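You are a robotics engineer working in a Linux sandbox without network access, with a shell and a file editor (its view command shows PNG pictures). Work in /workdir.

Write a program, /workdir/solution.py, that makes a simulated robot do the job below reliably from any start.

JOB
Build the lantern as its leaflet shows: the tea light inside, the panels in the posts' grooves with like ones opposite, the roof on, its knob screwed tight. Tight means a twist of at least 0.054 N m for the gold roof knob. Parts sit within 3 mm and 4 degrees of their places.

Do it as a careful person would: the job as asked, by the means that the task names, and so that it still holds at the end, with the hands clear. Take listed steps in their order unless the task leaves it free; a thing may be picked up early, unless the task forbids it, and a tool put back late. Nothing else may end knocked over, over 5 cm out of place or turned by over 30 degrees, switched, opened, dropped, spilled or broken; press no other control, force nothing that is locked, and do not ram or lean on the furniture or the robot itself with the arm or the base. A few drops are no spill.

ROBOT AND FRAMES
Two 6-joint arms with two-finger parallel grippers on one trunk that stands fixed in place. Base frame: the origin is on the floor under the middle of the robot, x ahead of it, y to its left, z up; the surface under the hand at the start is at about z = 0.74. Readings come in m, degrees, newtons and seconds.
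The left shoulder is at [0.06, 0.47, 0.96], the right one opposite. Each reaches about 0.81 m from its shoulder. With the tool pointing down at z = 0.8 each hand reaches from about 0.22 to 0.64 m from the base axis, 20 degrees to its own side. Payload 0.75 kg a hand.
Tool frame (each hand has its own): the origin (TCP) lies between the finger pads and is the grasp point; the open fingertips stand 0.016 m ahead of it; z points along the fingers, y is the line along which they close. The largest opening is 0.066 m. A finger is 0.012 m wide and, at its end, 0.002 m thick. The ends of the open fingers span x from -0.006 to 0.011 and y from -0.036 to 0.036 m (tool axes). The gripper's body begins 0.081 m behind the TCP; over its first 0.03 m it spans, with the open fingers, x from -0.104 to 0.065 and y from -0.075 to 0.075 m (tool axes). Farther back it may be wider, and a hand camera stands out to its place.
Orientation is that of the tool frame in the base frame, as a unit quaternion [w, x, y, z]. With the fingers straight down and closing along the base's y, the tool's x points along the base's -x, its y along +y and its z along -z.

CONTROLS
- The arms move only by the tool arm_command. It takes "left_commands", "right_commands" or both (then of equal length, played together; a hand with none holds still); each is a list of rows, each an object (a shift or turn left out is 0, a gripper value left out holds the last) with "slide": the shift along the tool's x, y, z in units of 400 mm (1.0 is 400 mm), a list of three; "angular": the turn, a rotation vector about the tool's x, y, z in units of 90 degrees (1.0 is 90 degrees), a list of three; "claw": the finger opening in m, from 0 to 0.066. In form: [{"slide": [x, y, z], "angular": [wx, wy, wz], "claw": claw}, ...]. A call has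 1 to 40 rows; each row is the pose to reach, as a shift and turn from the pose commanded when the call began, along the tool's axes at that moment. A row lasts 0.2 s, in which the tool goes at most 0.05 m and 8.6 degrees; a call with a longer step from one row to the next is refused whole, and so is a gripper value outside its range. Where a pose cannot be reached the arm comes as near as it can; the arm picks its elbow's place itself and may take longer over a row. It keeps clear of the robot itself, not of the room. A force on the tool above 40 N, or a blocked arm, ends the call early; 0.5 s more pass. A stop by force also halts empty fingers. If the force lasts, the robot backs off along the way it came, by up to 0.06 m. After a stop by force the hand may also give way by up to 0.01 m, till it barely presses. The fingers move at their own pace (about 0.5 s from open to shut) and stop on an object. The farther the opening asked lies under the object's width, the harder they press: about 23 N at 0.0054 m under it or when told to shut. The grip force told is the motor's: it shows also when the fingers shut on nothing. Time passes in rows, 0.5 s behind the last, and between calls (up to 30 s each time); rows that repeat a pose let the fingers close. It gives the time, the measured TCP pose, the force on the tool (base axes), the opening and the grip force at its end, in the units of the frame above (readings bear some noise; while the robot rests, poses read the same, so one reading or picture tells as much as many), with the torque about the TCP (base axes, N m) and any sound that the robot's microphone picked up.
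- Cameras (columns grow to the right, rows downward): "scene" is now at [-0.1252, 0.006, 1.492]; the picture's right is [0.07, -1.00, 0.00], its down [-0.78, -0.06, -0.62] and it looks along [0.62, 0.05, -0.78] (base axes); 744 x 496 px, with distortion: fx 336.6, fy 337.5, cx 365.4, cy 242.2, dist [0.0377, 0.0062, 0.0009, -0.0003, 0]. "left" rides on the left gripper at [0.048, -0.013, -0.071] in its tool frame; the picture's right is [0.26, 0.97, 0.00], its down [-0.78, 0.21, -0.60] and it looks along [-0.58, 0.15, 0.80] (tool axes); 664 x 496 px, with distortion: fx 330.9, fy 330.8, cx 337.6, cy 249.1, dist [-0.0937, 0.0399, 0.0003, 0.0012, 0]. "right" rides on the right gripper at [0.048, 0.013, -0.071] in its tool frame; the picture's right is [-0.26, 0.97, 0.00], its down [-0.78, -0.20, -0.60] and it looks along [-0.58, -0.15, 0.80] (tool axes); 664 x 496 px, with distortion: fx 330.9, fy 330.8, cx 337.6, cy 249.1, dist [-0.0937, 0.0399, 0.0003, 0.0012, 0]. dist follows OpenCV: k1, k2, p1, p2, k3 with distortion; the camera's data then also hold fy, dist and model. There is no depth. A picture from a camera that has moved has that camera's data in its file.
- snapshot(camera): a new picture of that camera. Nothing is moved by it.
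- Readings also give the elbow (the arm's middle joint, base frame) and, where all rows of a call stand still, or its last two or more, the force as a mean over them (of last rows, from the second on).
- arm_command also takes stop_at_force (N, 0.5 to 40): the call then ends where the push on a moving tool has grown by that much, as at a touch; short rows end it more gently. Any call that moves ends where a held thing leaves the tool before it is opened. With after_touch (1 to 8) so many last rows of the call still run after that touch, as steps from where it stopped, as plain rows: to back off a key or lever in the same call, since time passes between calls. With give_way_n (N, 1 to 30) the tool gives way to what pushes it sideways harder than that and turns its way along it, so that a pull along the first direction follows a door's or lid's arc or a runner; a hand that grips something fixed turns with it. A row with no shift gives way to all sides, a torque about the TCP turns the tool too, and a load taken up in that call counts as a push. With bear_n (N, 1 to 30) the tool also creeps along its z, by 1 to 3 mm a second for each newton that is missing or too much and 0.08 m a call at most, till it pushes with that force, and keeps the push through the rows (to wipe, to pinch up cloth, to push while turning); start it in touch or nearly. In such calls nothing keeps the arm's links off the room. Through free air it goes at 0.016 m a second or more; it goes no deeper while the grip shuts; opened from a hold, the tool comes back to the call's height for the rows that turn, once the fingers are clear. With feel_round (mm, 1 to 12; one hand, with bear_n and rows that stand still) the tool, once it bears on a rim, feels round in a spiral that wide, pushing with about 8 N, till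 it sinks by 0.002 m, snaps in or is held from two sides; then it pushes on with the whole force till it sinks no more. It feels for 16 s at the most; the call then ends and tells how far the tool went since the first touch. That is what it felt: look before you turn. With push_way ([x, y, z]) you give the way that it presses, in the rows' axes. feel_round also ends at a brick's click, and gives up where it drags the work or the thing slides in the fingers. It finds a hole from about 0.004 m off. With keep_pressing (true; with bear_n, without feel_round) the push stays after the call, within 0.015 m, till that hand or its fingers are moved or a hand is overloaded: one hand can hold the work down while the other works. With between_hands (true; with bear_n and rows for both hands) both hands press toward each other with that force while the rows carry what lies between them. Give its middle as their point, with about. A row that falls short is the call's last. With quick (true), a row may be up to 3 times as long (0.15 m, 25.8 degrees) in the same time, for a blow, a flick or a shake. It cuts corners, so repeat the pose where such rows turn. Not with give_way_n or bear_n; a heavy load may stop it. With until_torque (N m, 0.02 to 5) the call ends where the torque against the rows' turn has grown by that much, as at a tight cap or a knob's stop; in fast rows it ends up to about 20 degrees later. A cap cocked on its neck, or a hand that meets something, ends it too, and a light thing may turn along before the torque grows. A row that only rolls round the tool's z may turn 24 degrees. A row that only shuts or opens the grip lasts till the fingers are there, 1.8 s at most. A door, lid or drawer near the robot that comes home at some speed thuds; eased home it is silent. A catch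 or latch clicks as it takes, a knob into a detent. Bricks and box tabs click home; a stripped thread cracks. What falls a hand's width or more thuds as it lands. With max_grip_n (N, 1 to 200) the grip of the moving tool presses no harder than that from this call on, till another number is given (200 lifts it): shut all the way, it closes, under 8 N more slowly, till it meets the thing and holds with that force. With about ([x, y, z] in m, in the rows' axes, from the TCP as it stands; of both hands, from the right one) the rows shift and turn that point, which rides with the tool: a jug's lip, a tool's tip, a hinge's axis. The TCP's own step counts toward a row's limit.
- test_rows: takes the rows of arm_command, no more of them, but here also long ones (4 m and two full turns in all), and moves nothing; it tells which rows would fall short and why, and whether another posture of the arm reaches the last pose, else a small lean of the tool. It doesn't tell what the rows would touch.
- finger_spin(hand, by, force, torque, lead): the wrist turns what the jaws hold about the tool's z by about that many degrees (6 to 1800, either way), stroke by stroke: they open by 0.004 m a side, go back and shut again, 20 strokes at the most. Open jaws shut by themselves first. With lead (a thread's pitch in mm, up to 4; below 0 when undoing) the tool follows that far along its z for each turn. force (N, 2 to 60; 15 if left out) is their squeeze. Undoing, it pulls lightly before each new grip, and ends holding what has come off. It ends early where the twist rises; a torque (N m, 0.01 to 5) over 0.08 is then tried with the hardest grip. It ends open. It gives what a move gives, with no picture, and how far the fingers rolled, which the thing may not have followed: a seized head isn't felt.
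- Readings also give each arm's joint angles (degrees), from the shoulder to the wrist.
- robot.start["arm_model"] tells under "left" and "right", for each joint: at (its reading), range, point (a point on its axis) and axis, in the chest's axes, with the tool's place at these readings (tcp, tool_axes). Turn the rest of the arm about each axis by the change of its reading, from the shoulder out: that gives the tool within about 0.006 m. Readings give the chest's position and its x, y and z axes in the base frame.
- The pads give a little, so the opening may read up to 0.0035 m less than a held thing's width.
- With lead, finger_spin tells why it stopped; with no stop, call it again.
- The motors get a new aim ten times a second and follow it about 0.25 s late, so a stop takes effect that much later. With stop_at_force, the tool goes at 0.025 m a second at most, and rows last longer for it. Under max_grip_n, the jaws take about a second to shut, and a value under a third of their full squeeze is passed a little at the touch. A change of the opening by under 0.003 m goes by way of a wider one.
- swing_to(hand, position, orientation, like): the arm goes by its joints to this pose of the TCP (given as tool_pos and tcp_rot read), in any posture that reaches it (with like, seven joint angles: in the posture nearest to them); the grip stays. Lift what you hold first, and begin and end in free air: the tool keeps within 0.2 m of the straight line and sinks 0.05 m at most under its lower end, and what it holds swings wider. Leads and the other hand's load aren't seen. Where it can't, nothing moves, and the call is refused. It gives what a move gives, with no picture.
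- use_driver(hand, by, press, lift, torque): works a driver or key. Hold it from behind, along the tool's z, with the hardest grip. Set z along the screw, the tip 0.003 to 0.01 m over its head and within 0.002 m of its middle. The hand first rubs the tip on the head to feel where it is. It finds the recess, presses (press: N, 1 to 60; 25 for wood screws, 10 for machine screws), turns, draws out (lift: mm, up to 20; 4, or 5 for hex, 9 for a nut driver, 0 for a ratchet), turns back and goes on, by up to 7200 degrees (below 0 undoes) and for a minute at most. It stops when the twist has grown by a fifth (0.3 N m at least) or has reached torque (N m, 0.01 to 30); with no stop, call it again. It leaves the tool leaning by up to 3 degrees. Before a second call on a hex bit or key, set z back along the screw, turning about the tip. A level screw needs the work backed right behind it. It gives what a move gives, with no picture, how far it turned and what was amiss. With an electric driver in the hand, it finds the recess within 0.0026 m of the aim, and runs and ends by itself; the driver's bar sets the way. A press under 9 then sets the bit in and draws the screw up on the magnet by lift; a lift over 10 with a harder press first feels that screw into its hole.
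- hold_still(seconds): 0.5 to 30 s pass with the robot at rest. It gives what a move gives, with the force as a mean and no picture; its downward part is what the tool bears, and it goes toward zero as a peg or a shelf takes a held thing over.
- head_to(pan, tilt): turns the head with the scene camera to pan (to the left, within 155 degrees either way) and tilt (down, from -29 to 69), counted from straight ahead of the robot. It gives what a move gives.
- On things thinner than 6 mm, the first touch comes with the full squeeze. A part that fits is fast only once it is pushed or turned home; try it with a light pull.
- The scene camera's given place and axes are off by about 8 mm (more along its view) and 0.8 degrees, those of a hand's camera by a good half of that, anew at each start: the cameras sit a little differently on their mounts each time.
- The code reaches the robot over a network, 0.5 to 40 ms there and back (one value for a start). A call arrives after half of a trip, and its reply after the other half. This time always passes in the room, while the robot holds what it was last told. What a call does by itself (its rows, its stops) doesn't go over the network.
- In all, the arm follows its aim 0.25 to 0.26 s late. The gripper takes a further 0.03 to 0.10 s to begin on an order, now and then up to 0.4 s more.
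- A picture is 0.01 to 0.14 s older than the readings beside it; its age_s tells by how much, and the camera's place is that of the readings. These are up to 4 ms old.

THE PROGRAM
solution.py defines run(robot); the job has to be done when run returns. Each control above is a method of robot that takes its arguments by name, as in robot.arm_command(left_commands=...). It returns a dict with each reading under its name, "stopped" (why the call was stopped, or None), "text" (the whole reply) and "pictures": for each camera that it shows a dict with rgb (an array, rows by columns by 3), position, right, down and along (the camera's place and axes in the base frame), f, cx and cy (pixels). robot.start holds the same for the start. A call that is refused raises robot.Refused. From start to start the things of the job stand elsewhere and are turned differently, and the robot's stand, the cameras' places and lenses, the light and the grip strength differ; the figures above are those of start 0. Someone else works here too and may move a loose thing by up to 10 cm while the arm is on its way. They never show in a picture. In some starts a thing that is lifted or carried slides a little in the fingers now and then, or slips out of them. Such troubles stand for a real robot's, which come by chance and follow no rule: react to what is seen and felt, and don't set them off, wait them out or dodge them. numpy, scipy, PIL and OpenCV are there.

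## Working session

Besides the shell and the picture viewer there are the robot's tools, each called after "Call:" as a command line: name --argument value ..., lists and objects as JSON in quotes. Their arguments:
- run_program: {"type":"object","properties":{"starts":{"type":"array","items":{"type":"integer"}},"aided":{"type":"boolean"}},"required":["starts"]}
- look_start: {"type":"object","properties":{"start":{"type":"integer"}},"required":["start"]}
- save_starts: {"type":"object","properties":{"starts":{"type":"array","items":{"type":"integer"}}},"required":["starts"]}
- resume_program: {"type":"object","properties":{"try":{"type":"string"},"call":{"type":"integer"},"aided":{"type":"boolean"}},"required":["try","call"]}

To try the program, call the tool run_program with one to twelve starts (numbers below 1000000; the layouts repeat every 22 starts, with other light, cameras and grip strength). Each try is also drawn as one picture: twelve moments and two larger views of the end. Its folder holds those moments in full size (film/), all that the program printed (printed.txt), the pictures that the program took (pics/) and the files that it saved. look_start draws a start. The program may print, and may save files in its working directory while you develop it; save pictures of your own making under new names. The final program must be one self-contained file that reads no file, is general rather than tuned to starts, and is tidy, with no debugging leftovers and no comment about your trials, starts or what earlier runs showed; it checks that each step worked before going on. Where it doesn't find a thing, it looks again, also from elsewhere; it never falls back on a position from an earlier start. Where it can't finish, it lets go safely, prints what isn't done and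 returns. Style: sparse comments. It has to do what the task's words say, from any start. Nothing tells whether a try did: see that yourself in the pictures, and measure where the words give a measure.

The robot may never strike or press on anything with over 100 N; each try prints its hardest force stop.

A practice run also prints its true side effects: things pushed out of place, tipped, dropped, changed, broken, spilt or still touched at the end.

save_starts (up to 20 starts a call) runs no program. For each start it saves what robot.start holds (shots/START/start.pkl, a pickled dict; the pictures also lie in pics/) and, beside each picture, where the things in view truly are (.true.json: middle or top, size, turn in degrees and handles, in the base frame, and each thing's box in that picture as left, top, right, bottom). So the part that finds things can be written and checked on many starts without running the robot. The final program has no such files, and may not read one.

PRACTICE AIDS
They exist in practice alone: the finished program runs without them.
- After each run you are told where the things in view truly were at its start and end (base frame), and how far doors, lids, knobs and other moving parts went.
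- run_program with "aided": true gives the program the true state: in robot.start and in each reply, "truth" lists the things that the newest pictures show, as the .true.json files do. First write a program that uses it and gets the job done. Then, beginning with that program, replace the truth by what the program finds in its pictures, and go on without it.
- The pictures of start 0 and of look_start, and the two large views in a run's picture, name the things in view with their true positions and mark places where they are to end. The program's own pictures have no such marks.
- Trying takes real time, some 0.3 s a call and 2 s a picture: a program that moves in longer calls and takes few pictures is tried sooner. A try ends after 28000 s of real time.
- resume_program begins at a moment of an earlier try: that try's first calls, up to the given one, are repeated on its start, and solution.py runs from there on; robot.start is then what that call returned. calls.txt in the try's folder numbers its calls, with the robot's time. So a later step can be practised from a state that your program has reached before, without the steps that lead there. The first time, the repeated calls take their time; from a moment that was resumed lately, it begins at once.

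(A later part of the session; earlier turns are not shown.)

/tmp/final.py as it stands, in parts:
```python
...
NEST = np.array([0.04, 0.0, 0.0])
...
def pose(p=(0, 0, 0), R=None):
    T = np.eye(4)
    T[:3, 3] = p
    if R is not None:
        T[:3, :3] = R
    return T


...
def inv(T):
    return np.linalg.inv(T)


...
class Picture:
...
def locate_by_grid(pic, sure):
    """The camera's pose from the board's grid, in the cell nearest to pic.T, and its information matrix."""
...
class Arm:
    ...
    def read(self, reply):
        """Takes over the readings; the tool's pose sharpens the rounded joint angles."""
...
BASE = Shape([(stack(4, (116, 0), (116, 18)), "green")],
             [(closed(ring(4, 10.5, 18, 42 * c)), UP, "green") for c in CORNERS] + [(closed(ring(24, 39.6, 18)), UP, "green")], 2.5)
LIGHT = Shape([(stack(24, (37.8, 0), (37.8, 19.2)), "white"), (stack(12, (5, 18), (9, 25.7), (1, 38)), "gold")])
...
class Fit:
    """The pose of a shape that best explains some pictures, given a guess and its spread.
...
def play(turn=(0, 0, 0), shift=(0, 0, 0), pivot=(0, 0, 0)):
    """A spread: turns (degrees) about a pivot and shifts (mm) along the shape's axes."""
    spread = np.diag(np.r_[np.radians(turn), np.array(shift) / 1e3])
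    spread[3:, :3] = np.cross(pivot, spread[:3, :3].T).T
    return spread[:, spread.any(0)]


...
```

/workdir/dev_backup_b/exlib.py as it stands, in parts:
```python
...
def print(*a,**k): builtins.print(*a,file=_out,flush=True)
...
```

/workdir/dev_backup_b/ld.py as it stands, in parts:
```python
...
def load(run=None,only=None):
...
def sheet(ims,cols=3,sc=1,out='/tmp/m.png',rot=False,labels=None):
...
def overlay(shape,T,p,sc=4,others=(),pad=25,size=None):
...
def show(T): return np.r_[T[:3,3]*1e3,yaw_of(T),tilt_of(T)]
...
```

View /tmp/m.png

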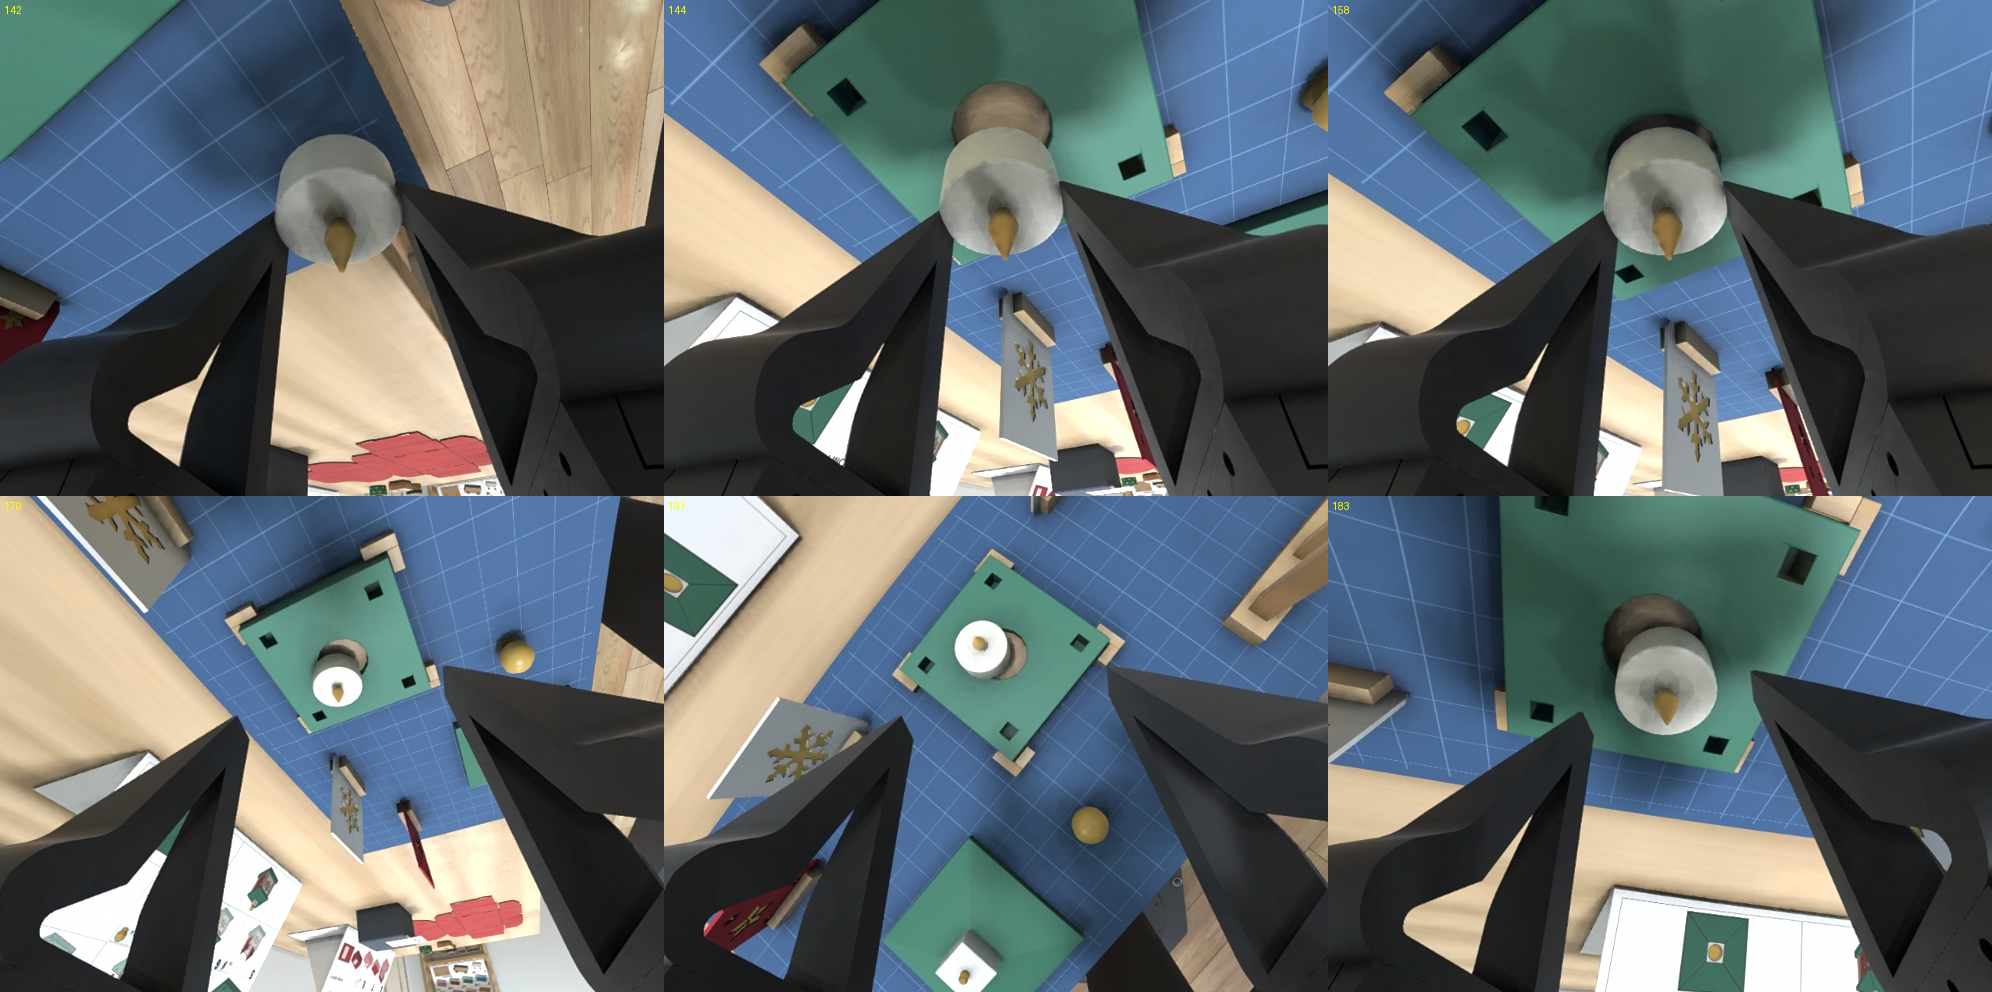

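```bash
cd /workdir/dev; grep -n "class Arm" p1_core.py; sed -n '/^# .*arm/,$p' p1_core.py | sed -n 1,230p; cd ../runs/045_start212; for n in 142 144 158 179; do cat pics/${n}_right.json | cut -c1-160; echo; done
```

```text
285:class Arm:
# ---------------------------------------------------------------- arms

UPPER_ARM, FOREARM, HAND = np.array([0.05955, 0, 0.3]), 0.3, 0.19974
LIMITS = np.array([[-170, 170], [-100, 68], [10, 172], [-170, 170], [-100, 121], [-171, 171]], float)
SAG = np.array([0, 0.186, 0.073, 0.45, 0.1, 0])
COMPLIANCE = np.array([0.33, 0.19, 0.2, 0.8, 0.28, 2.0])
BAND = np.array([0.19, 0.7, 0.45, 0.25, 0.28, 0.33])
BAND_PER_LOAD = np.array([0, 0.065, 0, 0, 0, 0])
# base turn and shift, joint offsets, camera mount turn and shift, flex of shoulder and elbow, the board's last slide
CAL_SPREAD = np.r_[[0.015] * 6, 1.5, 1.0, 1.0, 3.0, 2.0, 3.0, [0.007] * 3, [0.004] * 3, 0.05, 0.15,
                   0.006, 0.006, 0.02, 0.01, 0.01, 0.0015]


class Arm:
    def __init__(self, name, start):
        self.name = name
        self.sign = -1.0 if name == "left" else 1.0
        model, chest = start["arm_model"][name], np.array(start["chest position"])
        self.shoulder = chest + model["point"][1]
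        tool = pose(chest + model["tcp"], np.array(model["tool_axes"]).T)
        mount = inv(tool) @ Picture(start["pictures"][name]).told
        self.told_mount = pose(mount[:3, 3], Rotation.from_matrix(mount[:3, :3]).as_matrix())
        self.told_stand = np.eye(4)
        self.cal = np.zeros(len(CAL_SPREAD))
        self.sights = []
        self.read(start)
        self.aim = self.relax()
        self.trim = np.zeros((3, 6))

    def chain(self, q):
        """Elbow, wrist, tool pose and joint axes as the motors tell them, in the robot's frame."""
        s = self.sign
        R0 = about(2, s * q[..., 0])
        R1 = R0 @ about(1, q[..., 1])
        R2 = R1 @ about(1, q[..., 2])
        R3 = R2 @ about(2, s * q[..., 3])
        R = R3 @ about(1, q[..., 4]) @ about(2, s * q[..., 5])
        elbow = self.shoulder + R1 @ UPPER_ARM
        wrist = elbow + R2[..., 2] * FOREARM
        T = np.zeros(q.shape[:-1] + (4, 4))
        T[..., :3, :3], T[..., :3, 3], T[..., 3, 3] = R, wrist + R[..., 2] * HAND, 1
        return elbow, wrist, T, (s * R0[..., 2], R0[..., 1], R0[..., 1], s * R2[..., 2], R3[..., 1], s * R[..., 2])

    def loads(self, q):
        elbow, wrist, T, axes = self.chain(q)
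        hand = 0.9 * 0.095 * T[..., :3, 2]
        fore = hand + (0.9 + 0.75 * 0.55) * (wrist - elbow)
        whole = fore + (0.9 + 0.75 + 0.8 * 0.68) * (elbow - self.shoulder)
        return np.stack([(a * np.cross(m, -9.81 * UP)).sum(-1)
                         for a, m in zip(axes, (whole, whole, fore, hand, hand, hand))], -1)

    def sag(self, q):
        return SAG * self.loads(q)

    def band(self, q):
        return BAND + BAND_PER_LOAD * np.abs(self.loads(q))

    def give(self, q, force):
        """How far the joints yield when the tool pushes with this force."""
        elbow, wrist, T, axes = self.chain(q)
        force = force @ self.stand()[:3, :3]
        return COMPLIANCE * np.stack([(a * np.cross(T[..., :3, 3] - p, force)).sum(-1) for a, p in
                                      zip(axes, (self.shoulder, self.shoulder, elbow, wrist, wrist, wrist))], -1)

    def read(self, reply):
        """Takes over the readings; the tool's pose sharpens the rounded joint angles."""
        told = np.array(reply[self.name + "_joint angles"], float)[[0, 1, 3, 4, 5, 6]]
        w, x, y, z = reply[self.name + "_tcp_rot"]
        T = pose(reply[self.name + "_tool_pos"], Rotation.from_quat([x, y, z, w]).as_matrix())
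        near = self.chain(told + np.vstack([np.zeros(6), 0.01 * np.eye(6)]))[2]
        weight = 1 / np.array([6e-4] * 3 + [5e-5] * 3)
        J = (gap(near[0], near[1:]) / 0.01 * weight).T
        self.q = told + np.linalg.solve(J.T @ J + np.eye(6) / 0.03 ** 2, J.T @ (gap(near[0], T) * weight))
        self.width = reply[self.name + "_gripper_width"]
        self.force = np.array(reply[self.name + "_ft_force"], float)

    def stand(self, cal=None):
        cal = self.cal if cal is None else cal
        return self.told_stand @ pose(self.shoulder) @ twist(cal[:6]) @ pose(-self.shoulder)

    def mount(self, cal=None):
        return self.told_mount @ twist((self.cal if cal is None else cal)[12:18])

    def slack(self, q, cal):
        return cal[6:12] + np.r_[0, cal[18:20], 0, 0, 0] * (self.loads(q) - [0, 7, 3.7, 0, 0, 0])

    def tool(self, q=None, cal=None):
        """Where the tool truly is at these readings."""
        q, cal = self.q if q is None else q, self.cal if cal is None else cal
        return self.stand(cal) @ self.chain(q + self.slack(q, cal))[2]

    def camera(self, q=None):
        return self.tool(q) @ self.mount()

    def solve(self, T):
        """Readings that put the tool at these poses, and by how many degrees they keep within the limits."""
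        T = inv(self.stand()) @ T
        w = T[..., :3, 3] - T[..., :3, 2] * HAND - self.shoulder
        upper, crook = np.linalg.norm(UPPER_ARM), math.atan2(UPPER_ARM[0], UPPER_ARM[2])
        cos = ((w * w).sum(-1) - upper ** 2 - FOREARM ** 2) / (2 * upper * FOREARM)
        bend = np.arccos(np.clip(cos, -1, 0.985))
        waist = np.degrees(np.arctan2(w[..., 1], w[..., 0]))
        lift = np.degrees(np.arctan2(np.hypot(w[..., 0], w[..., 1]), w[..., 2]) - crook
                          - np.arctan2(FOREARM * np.sin(bend), upper + FOREARM * np.cos(bend)))
        elbow = np.degrees(bend + crook)
        M = np.swapaxes(about(2, waist) @ about(1, lift + elbow), -1, -2) @ T[..., :3, :3]
        q = np.stack([self.sign * waist, lift, elbow, self.sign * np.degrees(np.arctan2(M[..., 1, 2], M[..., 0, 2])),
                      np.degrees(np.arccos(np.clip(M[..., 2, 2], -1, 1))),
                      self.sign * np.degrees(np.arctan2(M[..., 2, 1], -M[..., 2, 0]))], -1)
        q = q - self.slack(q - self.cal[6:12], self.cal)
        q[..., 5] = wrap(q[..., 5])
        room = np.minimum(q - LIMITS[:, 0], LIMITS[:, 1] - q).min(-1)
        return q, np.minimum(np.minimum(room, q[..., 4] - 12), 300 * (0.985 - cos))

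    def learn(self, T, information):
        """Refits the arm's errors to all camera poses seen so far, trusting the newest most."""
        self.sights = self.sights[:8] + self.sights[8:][-40:] + [(self.q, T, np.linalg.inv(information) * 4, False)]
        q, seen, spread, earlier = (np.array(v) for v in zip(*self.sights))
        floor = np.tile([0.0015] * 3 + [0.0005] * 3, (len(q), 1))
        floor[-1] /= 12
        white = np.linalg.inv(np.linalg.cholesky(spread + floor[:, :, None] ** 2 * np.eye(6)))

        def misfit(cal):
            now = np.where(earlier[:, None, None], twist(cal[20:]) @ seen, seen)
            return (white @ gap(self.tool(q, cal) @ self.mount(cal), now)[..., None]).ravel()

        for _ in range(3 if (~earlier).sum() < 6 else 1):
            r = misfit(self.cal)
            J = np.array([misfit(self.cal + d) - r for d in np.diag(CAL_SPREAD * 1e-3)]).T * 1e3
            self.cal = self.cal - CAL_SPREAD * np.linalg.solve(J.T @ J + np.eye(len(CAL_SPREAD)),
                                                               J.T @ r + self.cal / CAL_SPREAD)

    def rebase(self, M):
        """Carries the calibration over to a board that has moved by M."""
        last = twist(self.cal[20:])
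        self.sights = [(q, inv(M) @ (last @ T if earlier else T), spread, True) for q, T, spread, earlier in self.sights]
        self.told_stand = inv(M) @ self.told_stand
        self.cal[20:] = 0

    def aims_for(self, path, start=None, push=(0, 0, 0)):
        """Motor aims that make the soft, sticky joints follow this path of readings while the push changes to this one."""
        anchor, aims = self.q if start is None else start, []
        lead = self.aim - anchor + self.sag(anchor) - self.give(anchor, self.push)
        pushes = np.linspace(self.push, push, len(path) + 1)[1:]
        self.push = pushes[-1]
        idle = np.abs(path - anchor).max(0) < 0.11
        path, lead = np.where(idle, anchor, path), np.where(idle, self.trim[1:].mean(0), lead)
        self.way = self.way * ~idle
        for q, sag, band in zip(path, self.sag(path), self.band(path)):
            going = np.abs(q - anchor) > 0.04
            way = np.where(going, np.sign(q - anchor), self.way)
            usual = way * band + self.trim[way.astype(int), range(6)]
            keeps = (way == self.way) & (np.abs(lead - usual) < 0.35 * band)
            lead = np.where(going & ~keeps, usual, lead)
            anchor, self.way = np.where(going, q, anchor), way
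            aims.append(q - sag + lead)
        return np.array(aims) + self.give(path, pushes)

    def relax(self):
        """The aim at which the arm stays where it is and pushes on nothing."""
        self.way, self.push = np.zeros(6), np.zeros(3)
        return self.q - self.sag(self.q)

    def adapt(self, gains):
        """Learns from a free move how far each joint trails its aim."""
        excess = self.aim - self.q + self.sag(self.q) - self.way * self.band(self.q)
        index = self.way.astype(int), range(6)
        self.trim[index] += gains * np.clip(excess - self.trim[index], -0.7, 0.7)

    def rows(self, aims, claw=None):
        T = inv(self.chain(self.aim)[2]) @ self.chain(np.asarray(aims))[2]
        rows = [{"slide": (t[:3, 3] / 0.4).round(8).tolist(), "angular": (turn_of(t[:3, :3]) / (math.pi / 2)).round(8).tolist()}
                for t in T]
        return rows if claw is None else [dict(row, claw=float(claw)) for row in rows]

    def spaced(self, aims):
        """The same aims with more put in wherever a step is too long for one row."""
        out, last = [], self.aim
        for aim in aims:
            n = 1
            while True:
                part = last + np.outer(np.arange(n + 1) / n, aim - last)
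                T = self.chain(part)[2]
                step = gap(T[:-1], T[1:])
                if np.linalg.norm(step[:, 3:], axis=1).max() < 0.048 and np.linalg.norm(step[:, :3], axis=1).max() < 0.145:
                    break
                n += 1
            out.extend(part[1:])
            last = aim
        return np.array(out)
{"position": [0.2555, -0.0089, 0.8702], "right": [-0.8135, 0.5772, 0.0708], "down": [0.4518, 0.5505, 0.702], "along": [0.3662, 0.603, -0.7087], "f": 330.9, "cx"

{"position": [0.4333, -0.314, 0.8914], "right": [-0.8204, 0.5672, 0.0718], "down": [0.4341, 0.5365, 0.7238], "along": [0.372, 0.625, -0.6863], "f": 330.9, "cx":

{"position": [0.4321, -0.3149, 0.8687], "right": [-0.8215, 0.5642, 0.0827], "down": [0.4398, 0.5347, 0.7216], "along": [0.3629, 0.6292, -0.6874], "f": 330.9, "c

{"position": [0.4115, -0.3908, 0.9954], "right": [-0.8644, 0.4959, 0.0836], "down": [0.3936, 0.5634, 0.7264], "along": [0.3131, 0.6608, -0.6822], "f": 330.9, "c
```

```bash
cd /workdir/dev; sed -n 125,152p ../runs/046_start212/out.txt | cut -c1-150; sed -n '/^class Picture/,/^def settle_cell/p' p1_core.py | grep -n "def " ; sed -n '/^class Picture/,/def project/p' p1_core.py; sed -n '/^def locate_by_grid/,/^def /p' p1_core.py
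```

```text
  pic 23
=== state in call 96 t 177.6
plan right tea light 2.115 [-145.15  299.28    0.      0.      0.  ] -> [40.  0. 12. 30.  0.] lean 10.0 q [ 23.  31. 101.  13.  44. -56.] [ 0.   0.  1
look right miss True
  pic 24
    TRUE panel(-61 -15 z0 y-90 t4) 
close fit [-141.81  301.23    0.      0.      0.  ] 0.922 131.444
  hover 0 [-0.01 -0.06  0.98] [-1. -1.  2.]
width 36.3 [ 0.14 -0.19  0.    0.49  1.64 -1.02]
look right miss True
  pic 25
held fit 3.5 [ 0.03 -0.53  0.27 -0.93  0.05 -0.02] 0.857 125.774
look right miss True
  pic 26
    TRUE light(4 0 z46 y-50 t0) 
held fit 3.5 [ 0.06  0.18  0.07  0.02 -0.07  0.09] 0.718 126.76
refit [ 0.    0.    0.06  0.1  -0.04  0.  ] 0.963 143.0
  hover 0 [-1.15 -0.39  1.71] [ 0. -0.  2.]
  hover 1 [-0.47 -0.01 -1.41] [ 2. -0.  2.]
look right miss True
  pic 27
    TRUE light(0 0 z23 y-49 t0) 
held fit 3.5 [-0.02  0.09  0.08  0.14  0.12 -0.34] 0.778 114.765
refit [ 0.    0.   -0.01 -0.01  0.04  0.  ] 0.977 138.0
  carry 1.0 [ 0.13 -0.    0.1  -0.44  0.85 -0.13] [-2. -1.  2.] 36.3
  probe [ 0.13 -0.    0.1  -0.44  0.85 -0.13] 2.5 [-2. -1.  2.]
  press 3 [ 0.17 -0.26  0.13  0.74  1.01  0.81] [ 4.  1. -1.]
look right miss True
2:    def __init__(self, data, T=None):
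24:    def project(self, points):
33:    def rays(self, uv):
39:    def on_level(self, uv, z):
43:    def inside(self, uv, margin=0):
48:    def blue(self):
52:    def green(self):
57:def likeness(hue, like):
63:def sample(image, uv):
68:def pixels(mask, step=1):
73:def grid_marks(pic):
91:def locate_by_grid(pic, sure):
115:    def level(rays):
142:def settle_cell(pic):
class Picture:
    def __init__(self, data, T=None):
        self.rgb = np.ascontiguousarray(data["rgb"][..., :3])
        self.K = np.array([[data["f"], 0, data["cx"]], [0, data.get("fy", data["f"]), data["cy"]], [0, 0, 1.0]])
        self.dist = np.array(data.get("dist", np.zeros(5)), float)
        u, _, vt = np.linalg.svd(np.array([data["right"], data["down"], data["along"]], float).T)
        self.told = pose(data["position"], u @ vt)
        self.T = self.told if T is None else T
        self.soft = cv2.GaussianBlur(self.rgb.astype(np.float32), (0, 0), 0.7)
        r, g, b = np.moveaxis(np.log(self.soft + 6), -1, 0)
        self.hue = np.dstack([r - g, b - g])
        # the board, by far the bluest thing in the room, sets the white balance
        blueness = (b - r) * (g > 3.9)
        level = np.quantile(blueness, 0.995)
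        if level > 0.35:
            for _ in range(3):
                board = np.abs(blueness - level) < 0.15
                level = np.median(blueness[board])
            self.hue += np.float32(HUES["blue"][:2]) - np.median(self.hue[board], 0)
        dark = (self.soft.max(2) < 74) & (np.abs(self.hue).max(2) < 0.17)
        dark = cv2.morphologyEx(dark.astype(np.uint8), cv2.MORPH_OPEN, np.ones((5, 5), np.uint8))
        self.robot = cv2.dilate(dark, np.ones((5, 5), np.uint8)) > 0

    def project(self, points):
def locate_by_grid(pic, sure):
    """The camera's pose from the board's grid, in the cell nearest to pic.T, and its information matrix."""
    uv, n = grid_marks(pic)
    if len(uv) < 150:
        return None
    ray, beside = pic.rays(uv), pic.rays(uv + n)
    plane = unit(np.cross(ray, pic.rays(uv + n[:, ::-1] * [-1, 1])))
    R, t = pic.T[:3, :3], pic.T[:3, 3]
    keep = unit(ray @ R.T)[:, 2] < -0.25
    ray, beside, plane = ray[keep], beside[keep], plane[keep]
    for scale in (0.12, 0.08, 0.05, 0.03, 0.02, 0.02, None)[6 if sure else 0:]:
        M = plane @ R.T
        along = np.abs(M[:, :2]).argmin(1)
        r = M[np.arange(len(M)), along]
        if scale:
            J = np.cross(M, np.eye(3)[along])
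            Jw = J.T / (1 + (r / scale) ** 2) ** 2
            R = spin(-np.linalg.solve(Jw @ J + 0.05 * np.eye(3), Jw @ r)) @ R
    keep = np.abs(r) < 0.1
    ray, beside, k = ray[keep], beside[keep], 1 - along[keep]
    if len(k) < 120:
        return None
    i = np.arange(len(k))

    def level(rays):
        d = rays @ R.T
        return d[:, :2] / -d[:, 2:]

    far = np.linalg.norm(level(ray) - 0.6 * np.median(level(ray), 0), axis=1)
    rank = far.argsort().argsort() / len(far)
    heights = t[2] + np.arange(-1, 1.01, 0.025) * (0.008 if sure else 0.04)
    waves = np.exp(2j * np.pi / GRID * np.outer(heights, level(ray)[i, k]) - (far / np.quantile(far, 0.45)) ** 2)
    waves = np.c_[waves[:, k == 0].sum(1), waves[:, k == 1].sum(1)]
    best = np.abs(waves).sum(1).argmax()
    t = np.r_[-np.angle(waves[best]) / 2 / np.pi * GRID, heights[best]]
    for share, scale in ((.25, 4), (.25, 2), (.4, 2), (.6, 2), (.8, 1.5), (1, 1.5), (1, 1), (1, .6), (1, .5), (1, .5)):
        d, u = ray @ R.T, level(ray)[i, k]
        per_metre = 1 / (t[2] * np.abs(level(beside)[i, k] - u))
        r = wrap(t[k] + t[2] * u, GRID) * per_metre
        slope = np.c_[np.eye(2)[k], u]
        J = np.c_[np.cross(d, slope) * (t[2] / -d[:, 2:]), slope] * per_metre[:, None]
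        Jw = J.T * (rank <= share) / (1 + (r / scale) ** 2) ** 2
        step = -np.linalg.solve(Jw @ J + np.diag([1e3] * 3 + [1e4] * 3), Jw @ r)
        R, t = spin(step[:3]) @ R, t + step[3:]
    good = np.abs(r) < 1
    if good.mean() < 0.8 or min((good & (k == 0)).sum(), (good & (k == 1)).sum()) < 30:
        return None
    t[:2] = pic.T[:2, 3] + wrap(t[:2] - pic.T[:2, 3], GRID)
    return pose(t, R), Jw @ J


def settle_cell(pic):
```

```bash
cd /workdir/dev; cat p3_plan.py | sed -n 1,120p
```

```text
# ---------------------------------------------------------------- planning

PAD = np.array([0.0025, 0.0, 0.011])


def hand_balls():
    """Balls that fill the gripper: centre, radius and the side to which each moves as the fingers open."""
    balls, z = [], 14.5
    while z > -62:
        s = (16 - z) / 68
        r = 1.5 + 12 * min(s, 1)
        low, high = -5 - 23 * s + r, 10.5 + 19.5 * s - r
        balls += [(x, side * r, z, r, side) for side in (-1, 1) for x in np.linspace(low, high, math.ceil((high - low) / r / 1.5) + 1)]
        z -= 1.3 * r
    for xs, ys, zs, r in (((-17, 0, 17), np.linspace(-63, 63, 7), (-88,), 20), ((49,), (-13, 0, 13), (-82,), 18),
                          ((-92, -62), (-6, 6), (-116,), 25), ((0,), (0,), (-125, -160, -200), 36)):
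        balls += [(*centre, r, 0) for centre in itertools.product(xs, ys, zs)]
    balls = np.array(balls)
    return balls[:, :3] / 1e3, balls[:, 3] / 1e3, np.outer(balls[:, 4], (0, 0.5, 0))


BALLS, BALL_RADII, BALL_TRAVEL = hand_balls()


def grips(spots, yaws, leans, pad=PAD):
    """Tool poses in a part's frame that put the finger pads on one of these spots."""
    axes = [hand_axes(yaw, lean) for yaw in yaws for lean in leans]
    return np.array([pose(spot - R @ pad, R) for spot in np.array(spots) / 1e3 for R in axes])


class Part:
    """A piece of the kit: where it is, how it may be gripped, by what turn it repeats and what patch of colour it makes."""

    def __init__(self, name, shape, width, grips, symmetry, patch, T=None, spot=None, lean=10):
        self.name, self.shape, self.width, self.grips, self.symmetry, self.patch = name, shape, width, grips, symmetry, patch
        self.T, self.spot, self.lean = T, spot, lean
        self.opening = min(width + 0.016, 0.062)
        self.outline = shape.points[::max(1, len(shape.points) // 120)]
        self.play = self.origin = self.goal = self.seat = None
        self.done = False

    def turns(self, T):
        return [T @ upright((0, 0, 0), yaw) for yaw in range(0, 360, self.symmetry)]

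    def lookalikes(self, T):
        """The poses, T first, in which the part has the same outline as at T."""
        return [T @ upright((0, 0, 0), yaw) for yaw in (QUARTERS if self.shape is POST else (0,))]

    def fills(self, opening):
        return max(self.width - 0.0045, 0.0006) < opening < self.width + 0.003

    def seated(self, T, slack=1):
        return self.seat is not None and tilt_of(T) < 3 * slack and \
            np.linalg.norm(moved(T, self.shape.middle) - moved(self.seat, self.shape.middle)) < 0.0028 * slack


QUARTERS, AROUND = range(0, 360, 90), range(0, 360, 15)
SCREWING_GRIPS = grips([(0, 0, 15)], AROUND, (0,), PAD * UP)


def kit():
    leans, wide = range(-40, 50, 5), range(-30, 51, 5)
    return (Part("tea light", LIGHT, 0.0378, grips([(0, 0, 14), (0, 0, 16.5)], AROUND, wide), 30, ("white", 0.014, 0.02),
                 spot=(-0.09, 0)),
            [Part("post", POST, 0.016, grips([(0, 0, 84)], QUARTERS, leans), 360, ("wood", 0.008, 0.008), pose(seat))
             for seat in RACK_SEATS],
            [Part("panel", PANELS["white"], 0.0025, grips([(0, y, z) for y in (-10, 0, 10) for z in (68, 76)], (90, 270), leans),
                  180, None, pose(seat), lean=-15) for seat in STAND_SEATS],
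            Part("roof", ROOF, 0.0298, grips([(0, 0, 42), (0, 0, 45)], QUARTERS, range(-45, 50, 5)), 90, ("green", 0.014, 0.06),
                 spot=(-0.085, 0.17)),
            Part("knob", KNOB, 0.0248, grips([(0, 0, 15)], range(0, 360, 5), wide), 30, ("gold", 0.017, 0.013), spot=(-0.085, 0.07)))


def clearance(arm, q, opening, obstacles, load=None):
    """For each set of joint readings, how far the arm and the points it carries stay from the obstacles."""
    q = np.atleast_2d(q)
    T, stand = arm.tool(q), arm.stand()
    elbow, wrist = (moved(stand, p)[:, None] for p in arm.chain(q + arm.slack(q, arm.cal))[:2])
    local = np.vstack([BALLS + BALL_TRAVEL * opening] + ([] if load is None else [load]))
    points = np.concatenate([local @ np.swapaxes(T[:, :3, :3], 1, 2) + T[:, None, :3, 3],
                             elbow + (wrist - elbow) * np.linspace(0, 0.85, 7)[:, None]], 1)
    radii = np.r_[BALL_RADII, np.zeros(len(local) - len(BALLS)), [0.04] * 7]
    least = np.full(points.shape[:2], 0.05)
    for shape, at in obstacles:
        near = np.linalg.norm(points - moved(at, shape.middle), axis=2) - radii < shape.radius + 0.05
        if near.any():
            least[near] = np.minimum(least[near], shape.distance(at, points[near]) - np.broadcast_to(radii, near.shape)[near])
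    return least.min(1)


def bulk(arm):
    """An arm as obstacles for the other one."""
    stand = arm.stand()
    joints = moved(stand, [arm.shoulder, *arm.chain(arm.q)[:2]])
    links = [pose(a, Rotation.align_vectors([b - a], [UP])[0].as_matrix()) for a, b in zip(joints, joints[1:])]
    return [(HAND_BULK, arm.tool())] + [(LINK_BULK, T) for T in links]


def raised(T, heights):
    """The poses T (one or many), each lifted by each of the heights."""
    T = np.repeat(np.asarray(T)[..., None, :, :], len(heights), -3)
    T[..., 2, 3] += heights
    return T


def strain(q, room):
    """How poorly a posture suits fine work: a stretched arm or a straight wrist follows its aim roughly."""
    stretch = 1 / np.sin(np.radians(np.maximum(q[..., 2] - 11, 4)) / 2)
    return np.maximum(stretch, 1.4) + (np.maximum(50 - q[..., 4], 0) / 30) ** 2 + np.maximum(8 - room, 0) / 8


def cheapest(costs, extra, patience=400):
    """The index with the least sum of a known cost and a further one that is dear to work out."""
    best, least = None, np.inf
    for flat in np.argsort(costs, axis=None)[:patience]:
        index = np.unravel_index(flat, costs.shape)
        if costs[index] >= least - 0.05:
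            break
```

```bash
cd /workdir/dev; cat > t212.py <<'E'
exec(open('ld.py').read().split("if __name__")[0])
import json
P=load('046_start212',[25,26,27])
def tidy(run,n,ref):
    f=f'/workdir/runs/{run}/pics/{n:03d}_right'
    d=json.load(open(f+'.json')); d['rgb']=cv2.imread(f+'.png')[...,::-1]
    p=Picture(d); p.T=ref.T@inv(ref.told)@p.told
    r=locate_by_grid(p,False); print(n,'grid',r is not None, 'cam',(r[0] if r else p.T)[:3,3]*1e3,'guess',p.T[:3,3]*1e3,'ref',ref.T[:3,3]*1e3)
    if r: p.T=r[0]
    return p
ims=[]
for n,k in ((144,26),(158,27)):
    p=tidy('045_start212',n,P[k])
    b=Fit(BASE,pose(NEST),play((0,0,1),(1,1,0)),[p]); print(' base',show(b.T),b.support)
    for z in ((0.046,) if n==144 else (0.018,0.021,0.024)):
        for sp in (play((3,3,0),(3,3,3)),):
            f=Fit(LIGHT,pose(NEST+np.array([0,0,z])),sp,[p]); print(' light',show(f.T),f.support,f.score)
    ims.append(overlay(LIGHT,f.T,p,size=600))
    f=Fit(LIGHT,pose(NEST+np.array([0,0,0.046 if n==144 else 0.021])),play((3,3,0),(3,3,3)),[P[k]]); print(' ref light',show(f.T),f.support)
    ims.append(overlay(LIGHT,f.T,P[k],size=600))
sheet(ims,4)
E
python3 t212.py
```

```text
144 grid True cam [ 13.34 -56.45 140.77] guess [ 12.66 -54.24 140.78] ref [ 14.1  -58.5  137.31]
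 base [40.22  0.13  0.    0.05  0.  ] 0.7356061715563798
 light [43.44  2.26 43.69  0.    0.85] 0.7348499970629546 103.89618029233199
 ref light [44.11  0.02 45.49  0.    0.35] 0.7194122853009064
158 grid True cam [ 12.19 -57.72 118.04] guess [ 11.32 -55.08 117.93] ref [ 10.84 -59.04 113.79]
 base [40.19  0.17  0.    0.01  0.  ] 0.8728740994223013
 light [40.94  1.36 21.04  0.    0.17] 0.7618531755054722 91.73711825521238
 light [40.95  1.36 21.05  0.    0.17] 0.7618561651390062 91.72308230243291
 light [40.93  1.34 21.06  0.    0.15] 0.7600132670994847 91.51806769262814
 ref light [40.16  0.03 22.37  0.    0.24] 0.776643215274923
```

View /tmp/m.png

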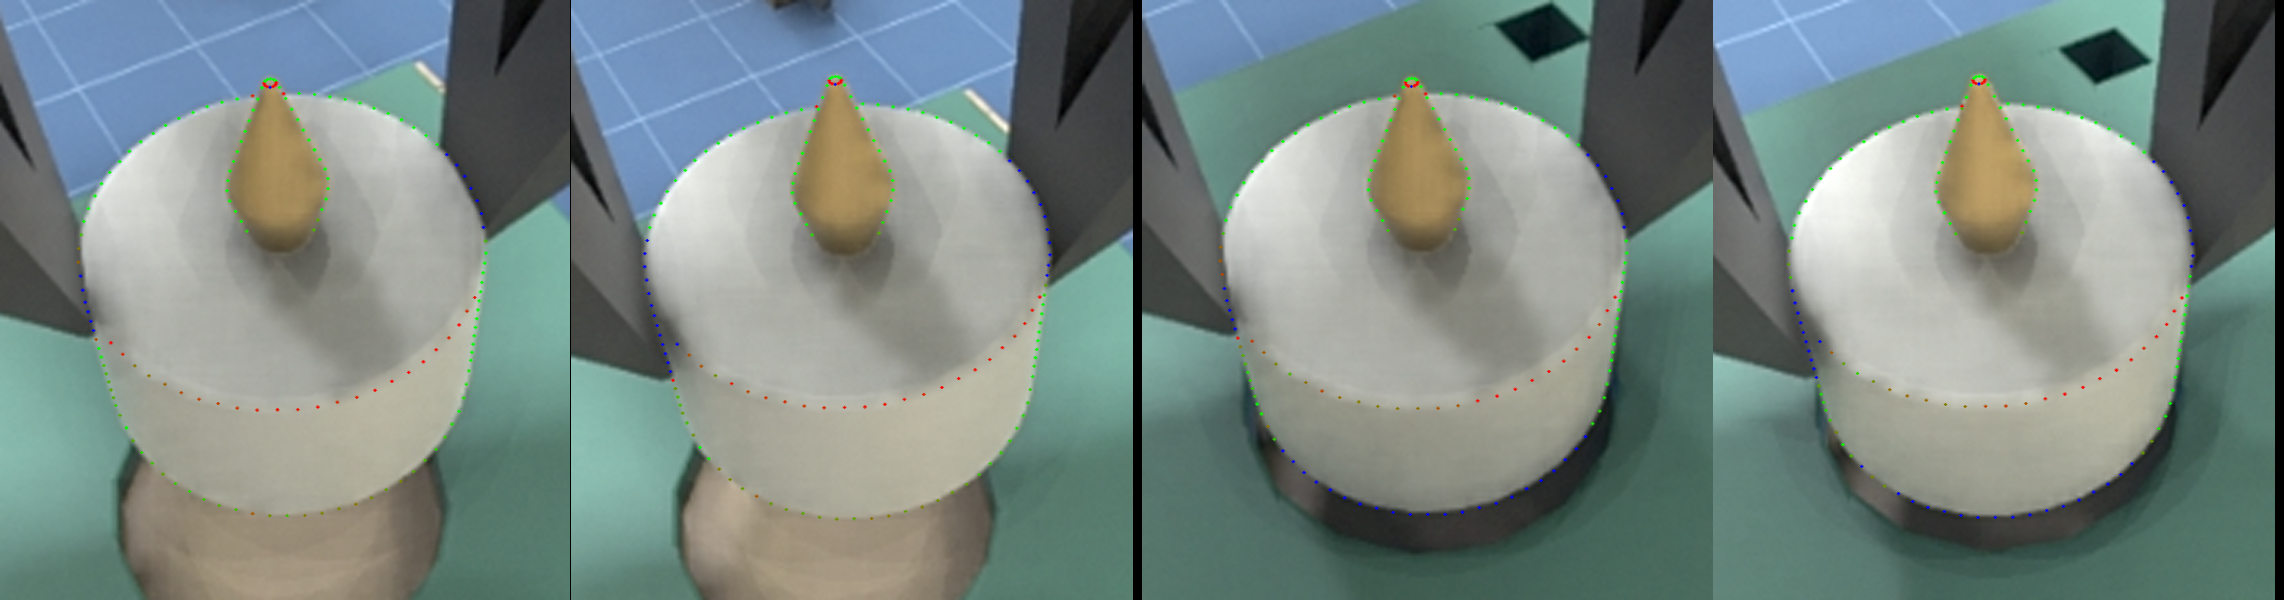

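```bash
cd /workdir/runs; cat 0[34]*/out.txt | grep HEAR | sed -E 's/HEAR [0-9.]+//; s/[0-9]+(\.[0-9]+)?/N/g' | cut -c1-230 | sort | uniq -c | sort -rn | head -20; echo; grep -h TROUBLE 03[4-9]*/out.txt 04[0-36]*/out.txt | cut -c1-120 | sed -E 's/[0-9]+/N/g' | sort | uniq -c | sort -rn; ls -d 03[4-9]* 04[0-36]* | wc -l
python3 - <<'E'
import glob,re,numpy as np
F=[];K=[]
for f in glob.glob('/workdir/runs/03[4-9]*/out.txt')+glob.glob('/workdir/runs/04[0-36]*/out.txt'):
    for l in open(f):
        if l.startswith('  hover'):
            v=[float(x) for x in re.findall(r'-?\d+\.?\d*',l)]
            if len(v)==7: F.append(v); K.append(f)
F=np.array(F);print(len(F))
print('fz q',np.quantile(F[:,6],[0,.001,.01,.5,.99,.999,1]))
print('miss z q',np.quantile(F[:,3],[0,.001,.01,.5,.99,.999,1]))
print('miss xy q',np.quantile(np.hypot(F[:,1],F[:,2]),[.5,.9,.99,.999,1]))
print(np.bincount(F[:,0].astype(int)))
for i in np.nonzero(F[:,6]>8)[0][:40]: print(K[i][14:26],F[i])
E
```

```text
     77    stopped in row N (right hand): the torque grew by the amount asked; the commanded pose is now the measured one ['stopped in row N (right hand): the torque grew by the amount asked; the commanded pose is now the measured one']
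     44    None ['fingers rolled: N', 'strokes: N']
     17    the twist at the wrist rose to the torque asked for ['fingers rolled: N', 'strokes: N', 'stopped: the twist at the wrist rose to the torque asked for']
     16    stopped in row N (right hand): the force on the tool passed its limit at N N (the readings are from after the stop); the commanded pose is now the measured one ['stops so far: N, the hardest at N N', 'stopped in row N (right ha
     16    None ['stops so far: N, the hardest at N N']
      6    the jaws are shut, and hold nothing ['fingers rolled: N', 'strokes: N', 'stopped: the jaws are shut, and hold nothing']
      5    stopped in row N (right hand): the held thing left the tool; the commanded pose is now the measured one ['stopped in row N (right hand): the held thing left the tool; the commanded pose is now the measured one']
      5    None ['heard: thud']
      1    the grip shut on nothing ['fingers rolled: N', 'strokes: N', 'stopped: the grip shut on nothing']
      1    None ['right hand out of reach, approached as far as the arm can: row N (row N: joint N at its end (N is at the shoulder); short by N m and N degrees)']

      8 TROUBLE the panel is not in its place
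      8 TROUBLE the panel does not go in
      7 TROUBLE the knob is nowhere to be seen
      7 TROUBLE out of reach knob
      2 TROUBLE no arm reaches the tea light
      1 TROUBLE the roof is not seen in the fingers
      1 TROUBLE the knob is out of reach
      1 TROUBLE the knob does not come down tight
      1 TROUBLE out of reach tea light
      1 TROUBLE no arm reaches the knob
      1 TROUBLE a move ended early: stopped in row N (right hand): the held thing left the tool; the commanded pose is now the m
54
3615
fz q [-1.     0.     1.     3.     4.     7.386  9.   ]
miss z q [-4.2     -3.51088 -2.35     0.01     3.003    4.94544  5.71   ]
miss xy q [0.87920419 1.77035024 2.83427791 3.74940167 5.76493712]
[1560  982  548  297  145   83]
039_start70/ [0.   0.96 2.18 2.69 2.   0.   9.  ]
041_start129 [2.   0.17 0.11 0.08 2.   0.   9.  ]
```

```bash
cd /workdir/runs; grep -l "held thing left" */out.txt */printed.txt 2>/dev/null; grep -c "" /dev/null; ls | wc -l; for r in $(grep -l "held thing left" 0[0-3]*/out.txt 04[0-36]*/out.txt); do echo "== $r"; grep -B7 -A6 -m1 "held thing left" $r | cut -c1-140; done | head -120
```

```text
030_start0/out.txt
030_start14/out.txt
030_start4/out.txt
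041_start129/out.txt
044_start145/out.txt
030_start0/printed.txt
030_start14/printed.txt
030_start4/printed.txt
041_start129/printed.txt
044_start145/printed.txt
0
123
== 030_start0/out.txt
refit [ 0.    0.    0.    0.52 -0.02  0.12] 0.883 87.068
stroke 50.873 [-0.18 -3.12  0.1 ] [-0.05  0.07 -0.03]
  hover 1.0 [1.82 0.95 0.53] [1. 1. 3.]
  hover 0 [-0.34 -0.54 -0.24] [-6. -4. -0.]
  hover 0 [1.18 0.76 0.53] [-7. -5. -1.]
  hover 0 [-0.91 -0.62  0.42] [-7. -4. -2.]
  hover 0 [ 0.56  0.49 -0.57] [-5. -3. -0.]
  HEAR 722.6 stopped in row 12 (right hand): the held thing left the tool; the commanded pose is now the measured one ['stopped in row 12 (r
TROUBLE a move ended early: stopped in row 12 (right hand): the held thing left the tool; the commanded pose is now the measured one
look right miss [-0.12 -0.09  0.19  0.1   0.01 -0.56]
  pic 91
    TRUE post(-41 42 z5 y89 t1) post(44 -43 z5 y-90 t2) post(44 40 z5 y0 t2) panel(44 -2 z18 y-91 t2) panel(1 -43 z18 y-1 t0) panel(-41 -0 z
look right miss [-0.07 -0.04 -0.03 -0.4   1.1  -0.71]
  pic 92
== 030_start14/out.txt
refit [ 0.    0.    0.   -0.38 -0.03 -0.08] 0.876 83.231
stroke 50.799 [ 1.56 -1.45  5.17] [ 0.04 -0.05 -0.03]
  hover 1.0 [ 0.02 -0.63 -1.5 ] [1. 0. 3.]
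  hover 1 [-0.87  0.48 -0.41] [-8. -5. -2.]
  hover 1 [ 0.03  0.89 -0.17] [-7. -5. -1.]
  hover 1 [-0.93 -0.14 -0.11] [-6. -5. -1.]
  hover 1 [0.3  0.25 0.49] [-7. -5. -2.]
  HEAR 806.5 stopped in row 12 (right hand): the held thing left the tool; the commanded pose is now the measured one ['stopped in row 12 (r
TROUBLE a move ended early: stopped in row 12 (right hand): the held thing left the tool; the commanded pose is now the measured one
look right miss [-0.05 -0.08  0.08  0.06 -0.25 -0.29]
  pic 125
    TRUE post(43 -42 z5 y-90 t1) post(43 41 z5 y0 t1) panel(43 -1 z18 y-90 t1) roof(14 -2 z110 y-89 t4) knob(17 -2 z164 y69 t4) 
look right miss [-0.1  -0.02  0.02 -0.29  0.81 -0.57]
  pic 126
== 030_start4/out.txt
  pic 74
    TRUE panel(1 -41 z111 y0 t1) 
held fit False [ 0.02  0.   -0.04 -0.04 -0.05  0.36] 0.958 95.982 0.998
refit [-0.19  0.15  0.4   0.04  0.24  0.  ] 0.909 24.895
refit [0. 0. 0. 0. 0. 0.] 0.0 0.0
slip 0.374 [0.   0.   0.06 0.23 0.04 0.  ]
  carry 80.0 [ 0.11  0.17 -0.04 -0.12 -0.02  2.1 ] [5. 2. 2.] 1.2
  HEAR 520.1 stopped in row 4 (right hand): the held thing left the tool; the commanded pose is now the measured one ['stopped in row 4 (rig
TROUBLE a move ended early: stopped in row 4 (right hand): the held thing left the tool; the commanded pose is now the measured one
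look right miss [ 0.03  0.02 -0.04 -0.26  0.05  0.08]
  pic 75
    TRUE panel(0 -42 z18 y0 t0) 
look right miss [ 0.07  0.02  0.05  0.3  -0.3   0.35]
  pic 76
== 041_start129/out.txt
close fit [-24.9  209.93   0.    71.98   0.  ] 0.95 222.5
  hover 0 [-0.6   0.63 -0.59] [0. 0. 3.]
width 29.1 [ 0.08 -0.07  0.11  0.58 -0.65  0.37]
look right miss True
  pic 67
held fit 7 [ 0.27 -0.05  0.39  8.9   0.01 28.1 ] 0.927 206.5
TROUBLE the roof is not seen in the fingers
  HEAR 482.9 stopped in row 1 (right hand): the held thing left the tool; the commanded pose is now the measured one ['stopped in row 1 (rig
TROUBLE a move ended early: stopped in row 1 (right hand): the held thing left the tool; the commanded pose is now the measured one
look right miss True
  pic 68
look right miss True
  pic 69
local fit [-24.31 208.31   0.25  71.35   0.26] 0.975 734.311
```

```bash
cd /workdir/runs; python3 - <<'E'
import glob,re,numpy as np
# large slides of held parts seen by track
for f in sorted(glob.glob('/workdir/runs/0[2-4]*/out.txt')):
    part=''
    for l in open(f):
        if l.startswith('plan'): part=' '.join(l.split()[2:4])
        if l.startswith('held fit'):
            v=[float(x) for x in re.findall(r'-?\d+\.?\d*',l)]
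            if len(v)==9 and abs(v[6])>3.0: print(f[14:27],part,v)
E
```

```text
032_start18/o panel 2.985 [3.5, -0.04, -0.07, -0.0, 2.19, 0.02, 5.42, 0.831, 128.886]
032_start18/o panel 2.985 [1.0, 0.26, -1.98, 0.01, -0.61, -0.49, 3.04, 0.825, 140.082]
032_start18/o panel 2.985 [3.5, -0.98, -2.42, 0.26, -3.21, 1.79, 11.02, 0.844, 154.188]
032_start18/o panel 2.985 [1.0, 0.31, -6.69, -0.11, -10.58, -0.53, 3.61, 0.902, 141.537]
032_start18/o panel 2.985 [1.0, 0.32, 6.92, -0.19, 10.46, -0.7, -3.92, 0.816, 147.806]
032_start18/o panel 2.985 [7.0, -2.88, 3.89, -2.17, 3.37, 4.81, 6.46, 0.591, 163.459]
032_start3/ou post 1.888 [1.0, -0.05, -2.62, -1.44, -4.16, -0.63, 3.97, 0.789, 219.366]
032_start3/ou post 1.982 [3.5, 0.23, -0.77, -0.67, -0.87, -0.65, 3.07, 0.876, 349.1]
032_start3/ou panel 2.419 [1.0, 0.24, 2.05, 0.06, 2.43, -0.34, 3.29, 0.978, 155.469]
032_start5/ou tea light [1.0, 0.01, 0.07, -0.3, 0.82, -0.01, 4.15, 0.853, 125.625]
032_start6/ou panel 2.622 [1.0, 0.06, 5.52, -0.07, 6.48, -0.07, -3.36, 0.834, 138.292]
032_start6/ou panel 2.622 [1.0, 0.11, 5.09, -0.28, 5.53, -0.28, -3.55, 0.839, 131.88]
032_start6/ou panel 2.622 [1.0, 0.05, 9.46, -0.15, 11.61, -0.09, -6.73, 0.85, 115.39]
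033_start25/o panel 1.868 [1.0, -0.19, 0.08, -0.08, -0.36, 0.32, 3.58, 0.925, 116.531]
033_start35/o panel 2.952 [1.0, 0.17, 3.91, 0.01, 1.93, 0.19, 3.48, 0.949, 96.594]
033_start35/o roof 2.385 [1.0, -0.57, -0.09, -0.46, 2.09, 0.26, 3.99, 0.863, 190.0]
033_start35/o knob 3.185 [1.0, -2.59, 0.82, 0.17, 1.22, 0.7, -4.17, 0.745, 100.989]
033_start42/o knob 2.3 [1.0, 0.45, -0.15, -0.15, -0.12, -0.13, 3.04, 0.756, 104.698]
037_start47/o roof 2.048 [1.0, -0.16, 0.27, 0.32, 1.59, 0.21, 5.0, 0.908, 176.0]
038_start47/o knob 2.155 [1.0, -0.17, -0.28, 0.08, -0.24, -0.05, 3.55, 0.741, 102.62]
039_start67/o post 1.822 [1.0, -0.05, -0.1, -0.15, 0.98, 0.38, 3.6, 0.557, 209.316]
040_start115/ knob 2.154 [3.5, 5.07, -0.2, 0.05, -1.1, -1.36, -5.61, 0.833, 99.178]
041_start126/ post 1.822 [7.0, -1.65, 0.15, -0.13, -0.42, 1.74, -3.33, 0.635, 211.495]
041_start126/ panel 1.854 [7.0, 0.2, 1.53, 0.03, 1.85, -0.28, 5.76, 0.928, 129.277]
041_start129/ post 1.978 [7.0, 0.4, 0.48, 0.45, 1.49, -0.27, 3.14, 0.675, 349.567]
041_start129/ roof 1.932 [7.0, 0.27, -0.05, 0.39, 8.9, 0.01, 28.1, 0.927, 206.5]
041_start129/ knob 0.72 [3.5, 0.84, 1.15, -0.16, -0.13, -0.29, -3.69, 0.688, 103.055]
041_start129/ knob 2.18 [7.0, 1.52, 0.7, 0.04, 0.71, -0.25, -3.81, 0.712, 82.544]
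043_start137/ panel 2.246 [7.0, -0.19, -0.2, -0.05, -2.03, 0.47, 3.34, 0.893, 102.565]
043_start140/ panel 1.881 [7.0, 0.51, 1.3, 0.03, 1.06, -0.51, 4.27, 0.963, 121.156]
043_start142/ tea light [3.5, -0.65, -0.19, 0.08, 1.47, 0.01, 3.67, 0.896, 127.963]
043_start142/ tea light [3.5, 0.2, -0.63, 0.06, 0.6, -0.03, 5.11, 0.854, 135.137]
044_start112/ post 1.824 [7.0, 2.11, 5.43, -3.08, 9.15, -4.75, 5.58, 0.85, 209.256]
044_start112/ post 1.824 [7.0, -0.4, 17.22, -0.46, 23.61, 0.23, -13.2, 0.818, 228.201]
044_start112/ roof 2.121 [7.0, -0.04, -0.02, -0.2, 2.45, -0.04, 7.65, 0.826, 184.0]
044_start147/ post 1.821 [7.0, 0.6, -0.32, 0.03, 2.85, -0.92, 12.6, 0.815, 184.808]
044_start147/ post 1.974 [7.0, -0.16, 0.09, 0.07, 2.55, 0.31, 14.02, 0.885, 311.488]
046_start213/ post 1.824 [7.0, -0.63, 0.39, -0.62, -0.99, 0.74, -4.23, 0.679, 211.101]
```

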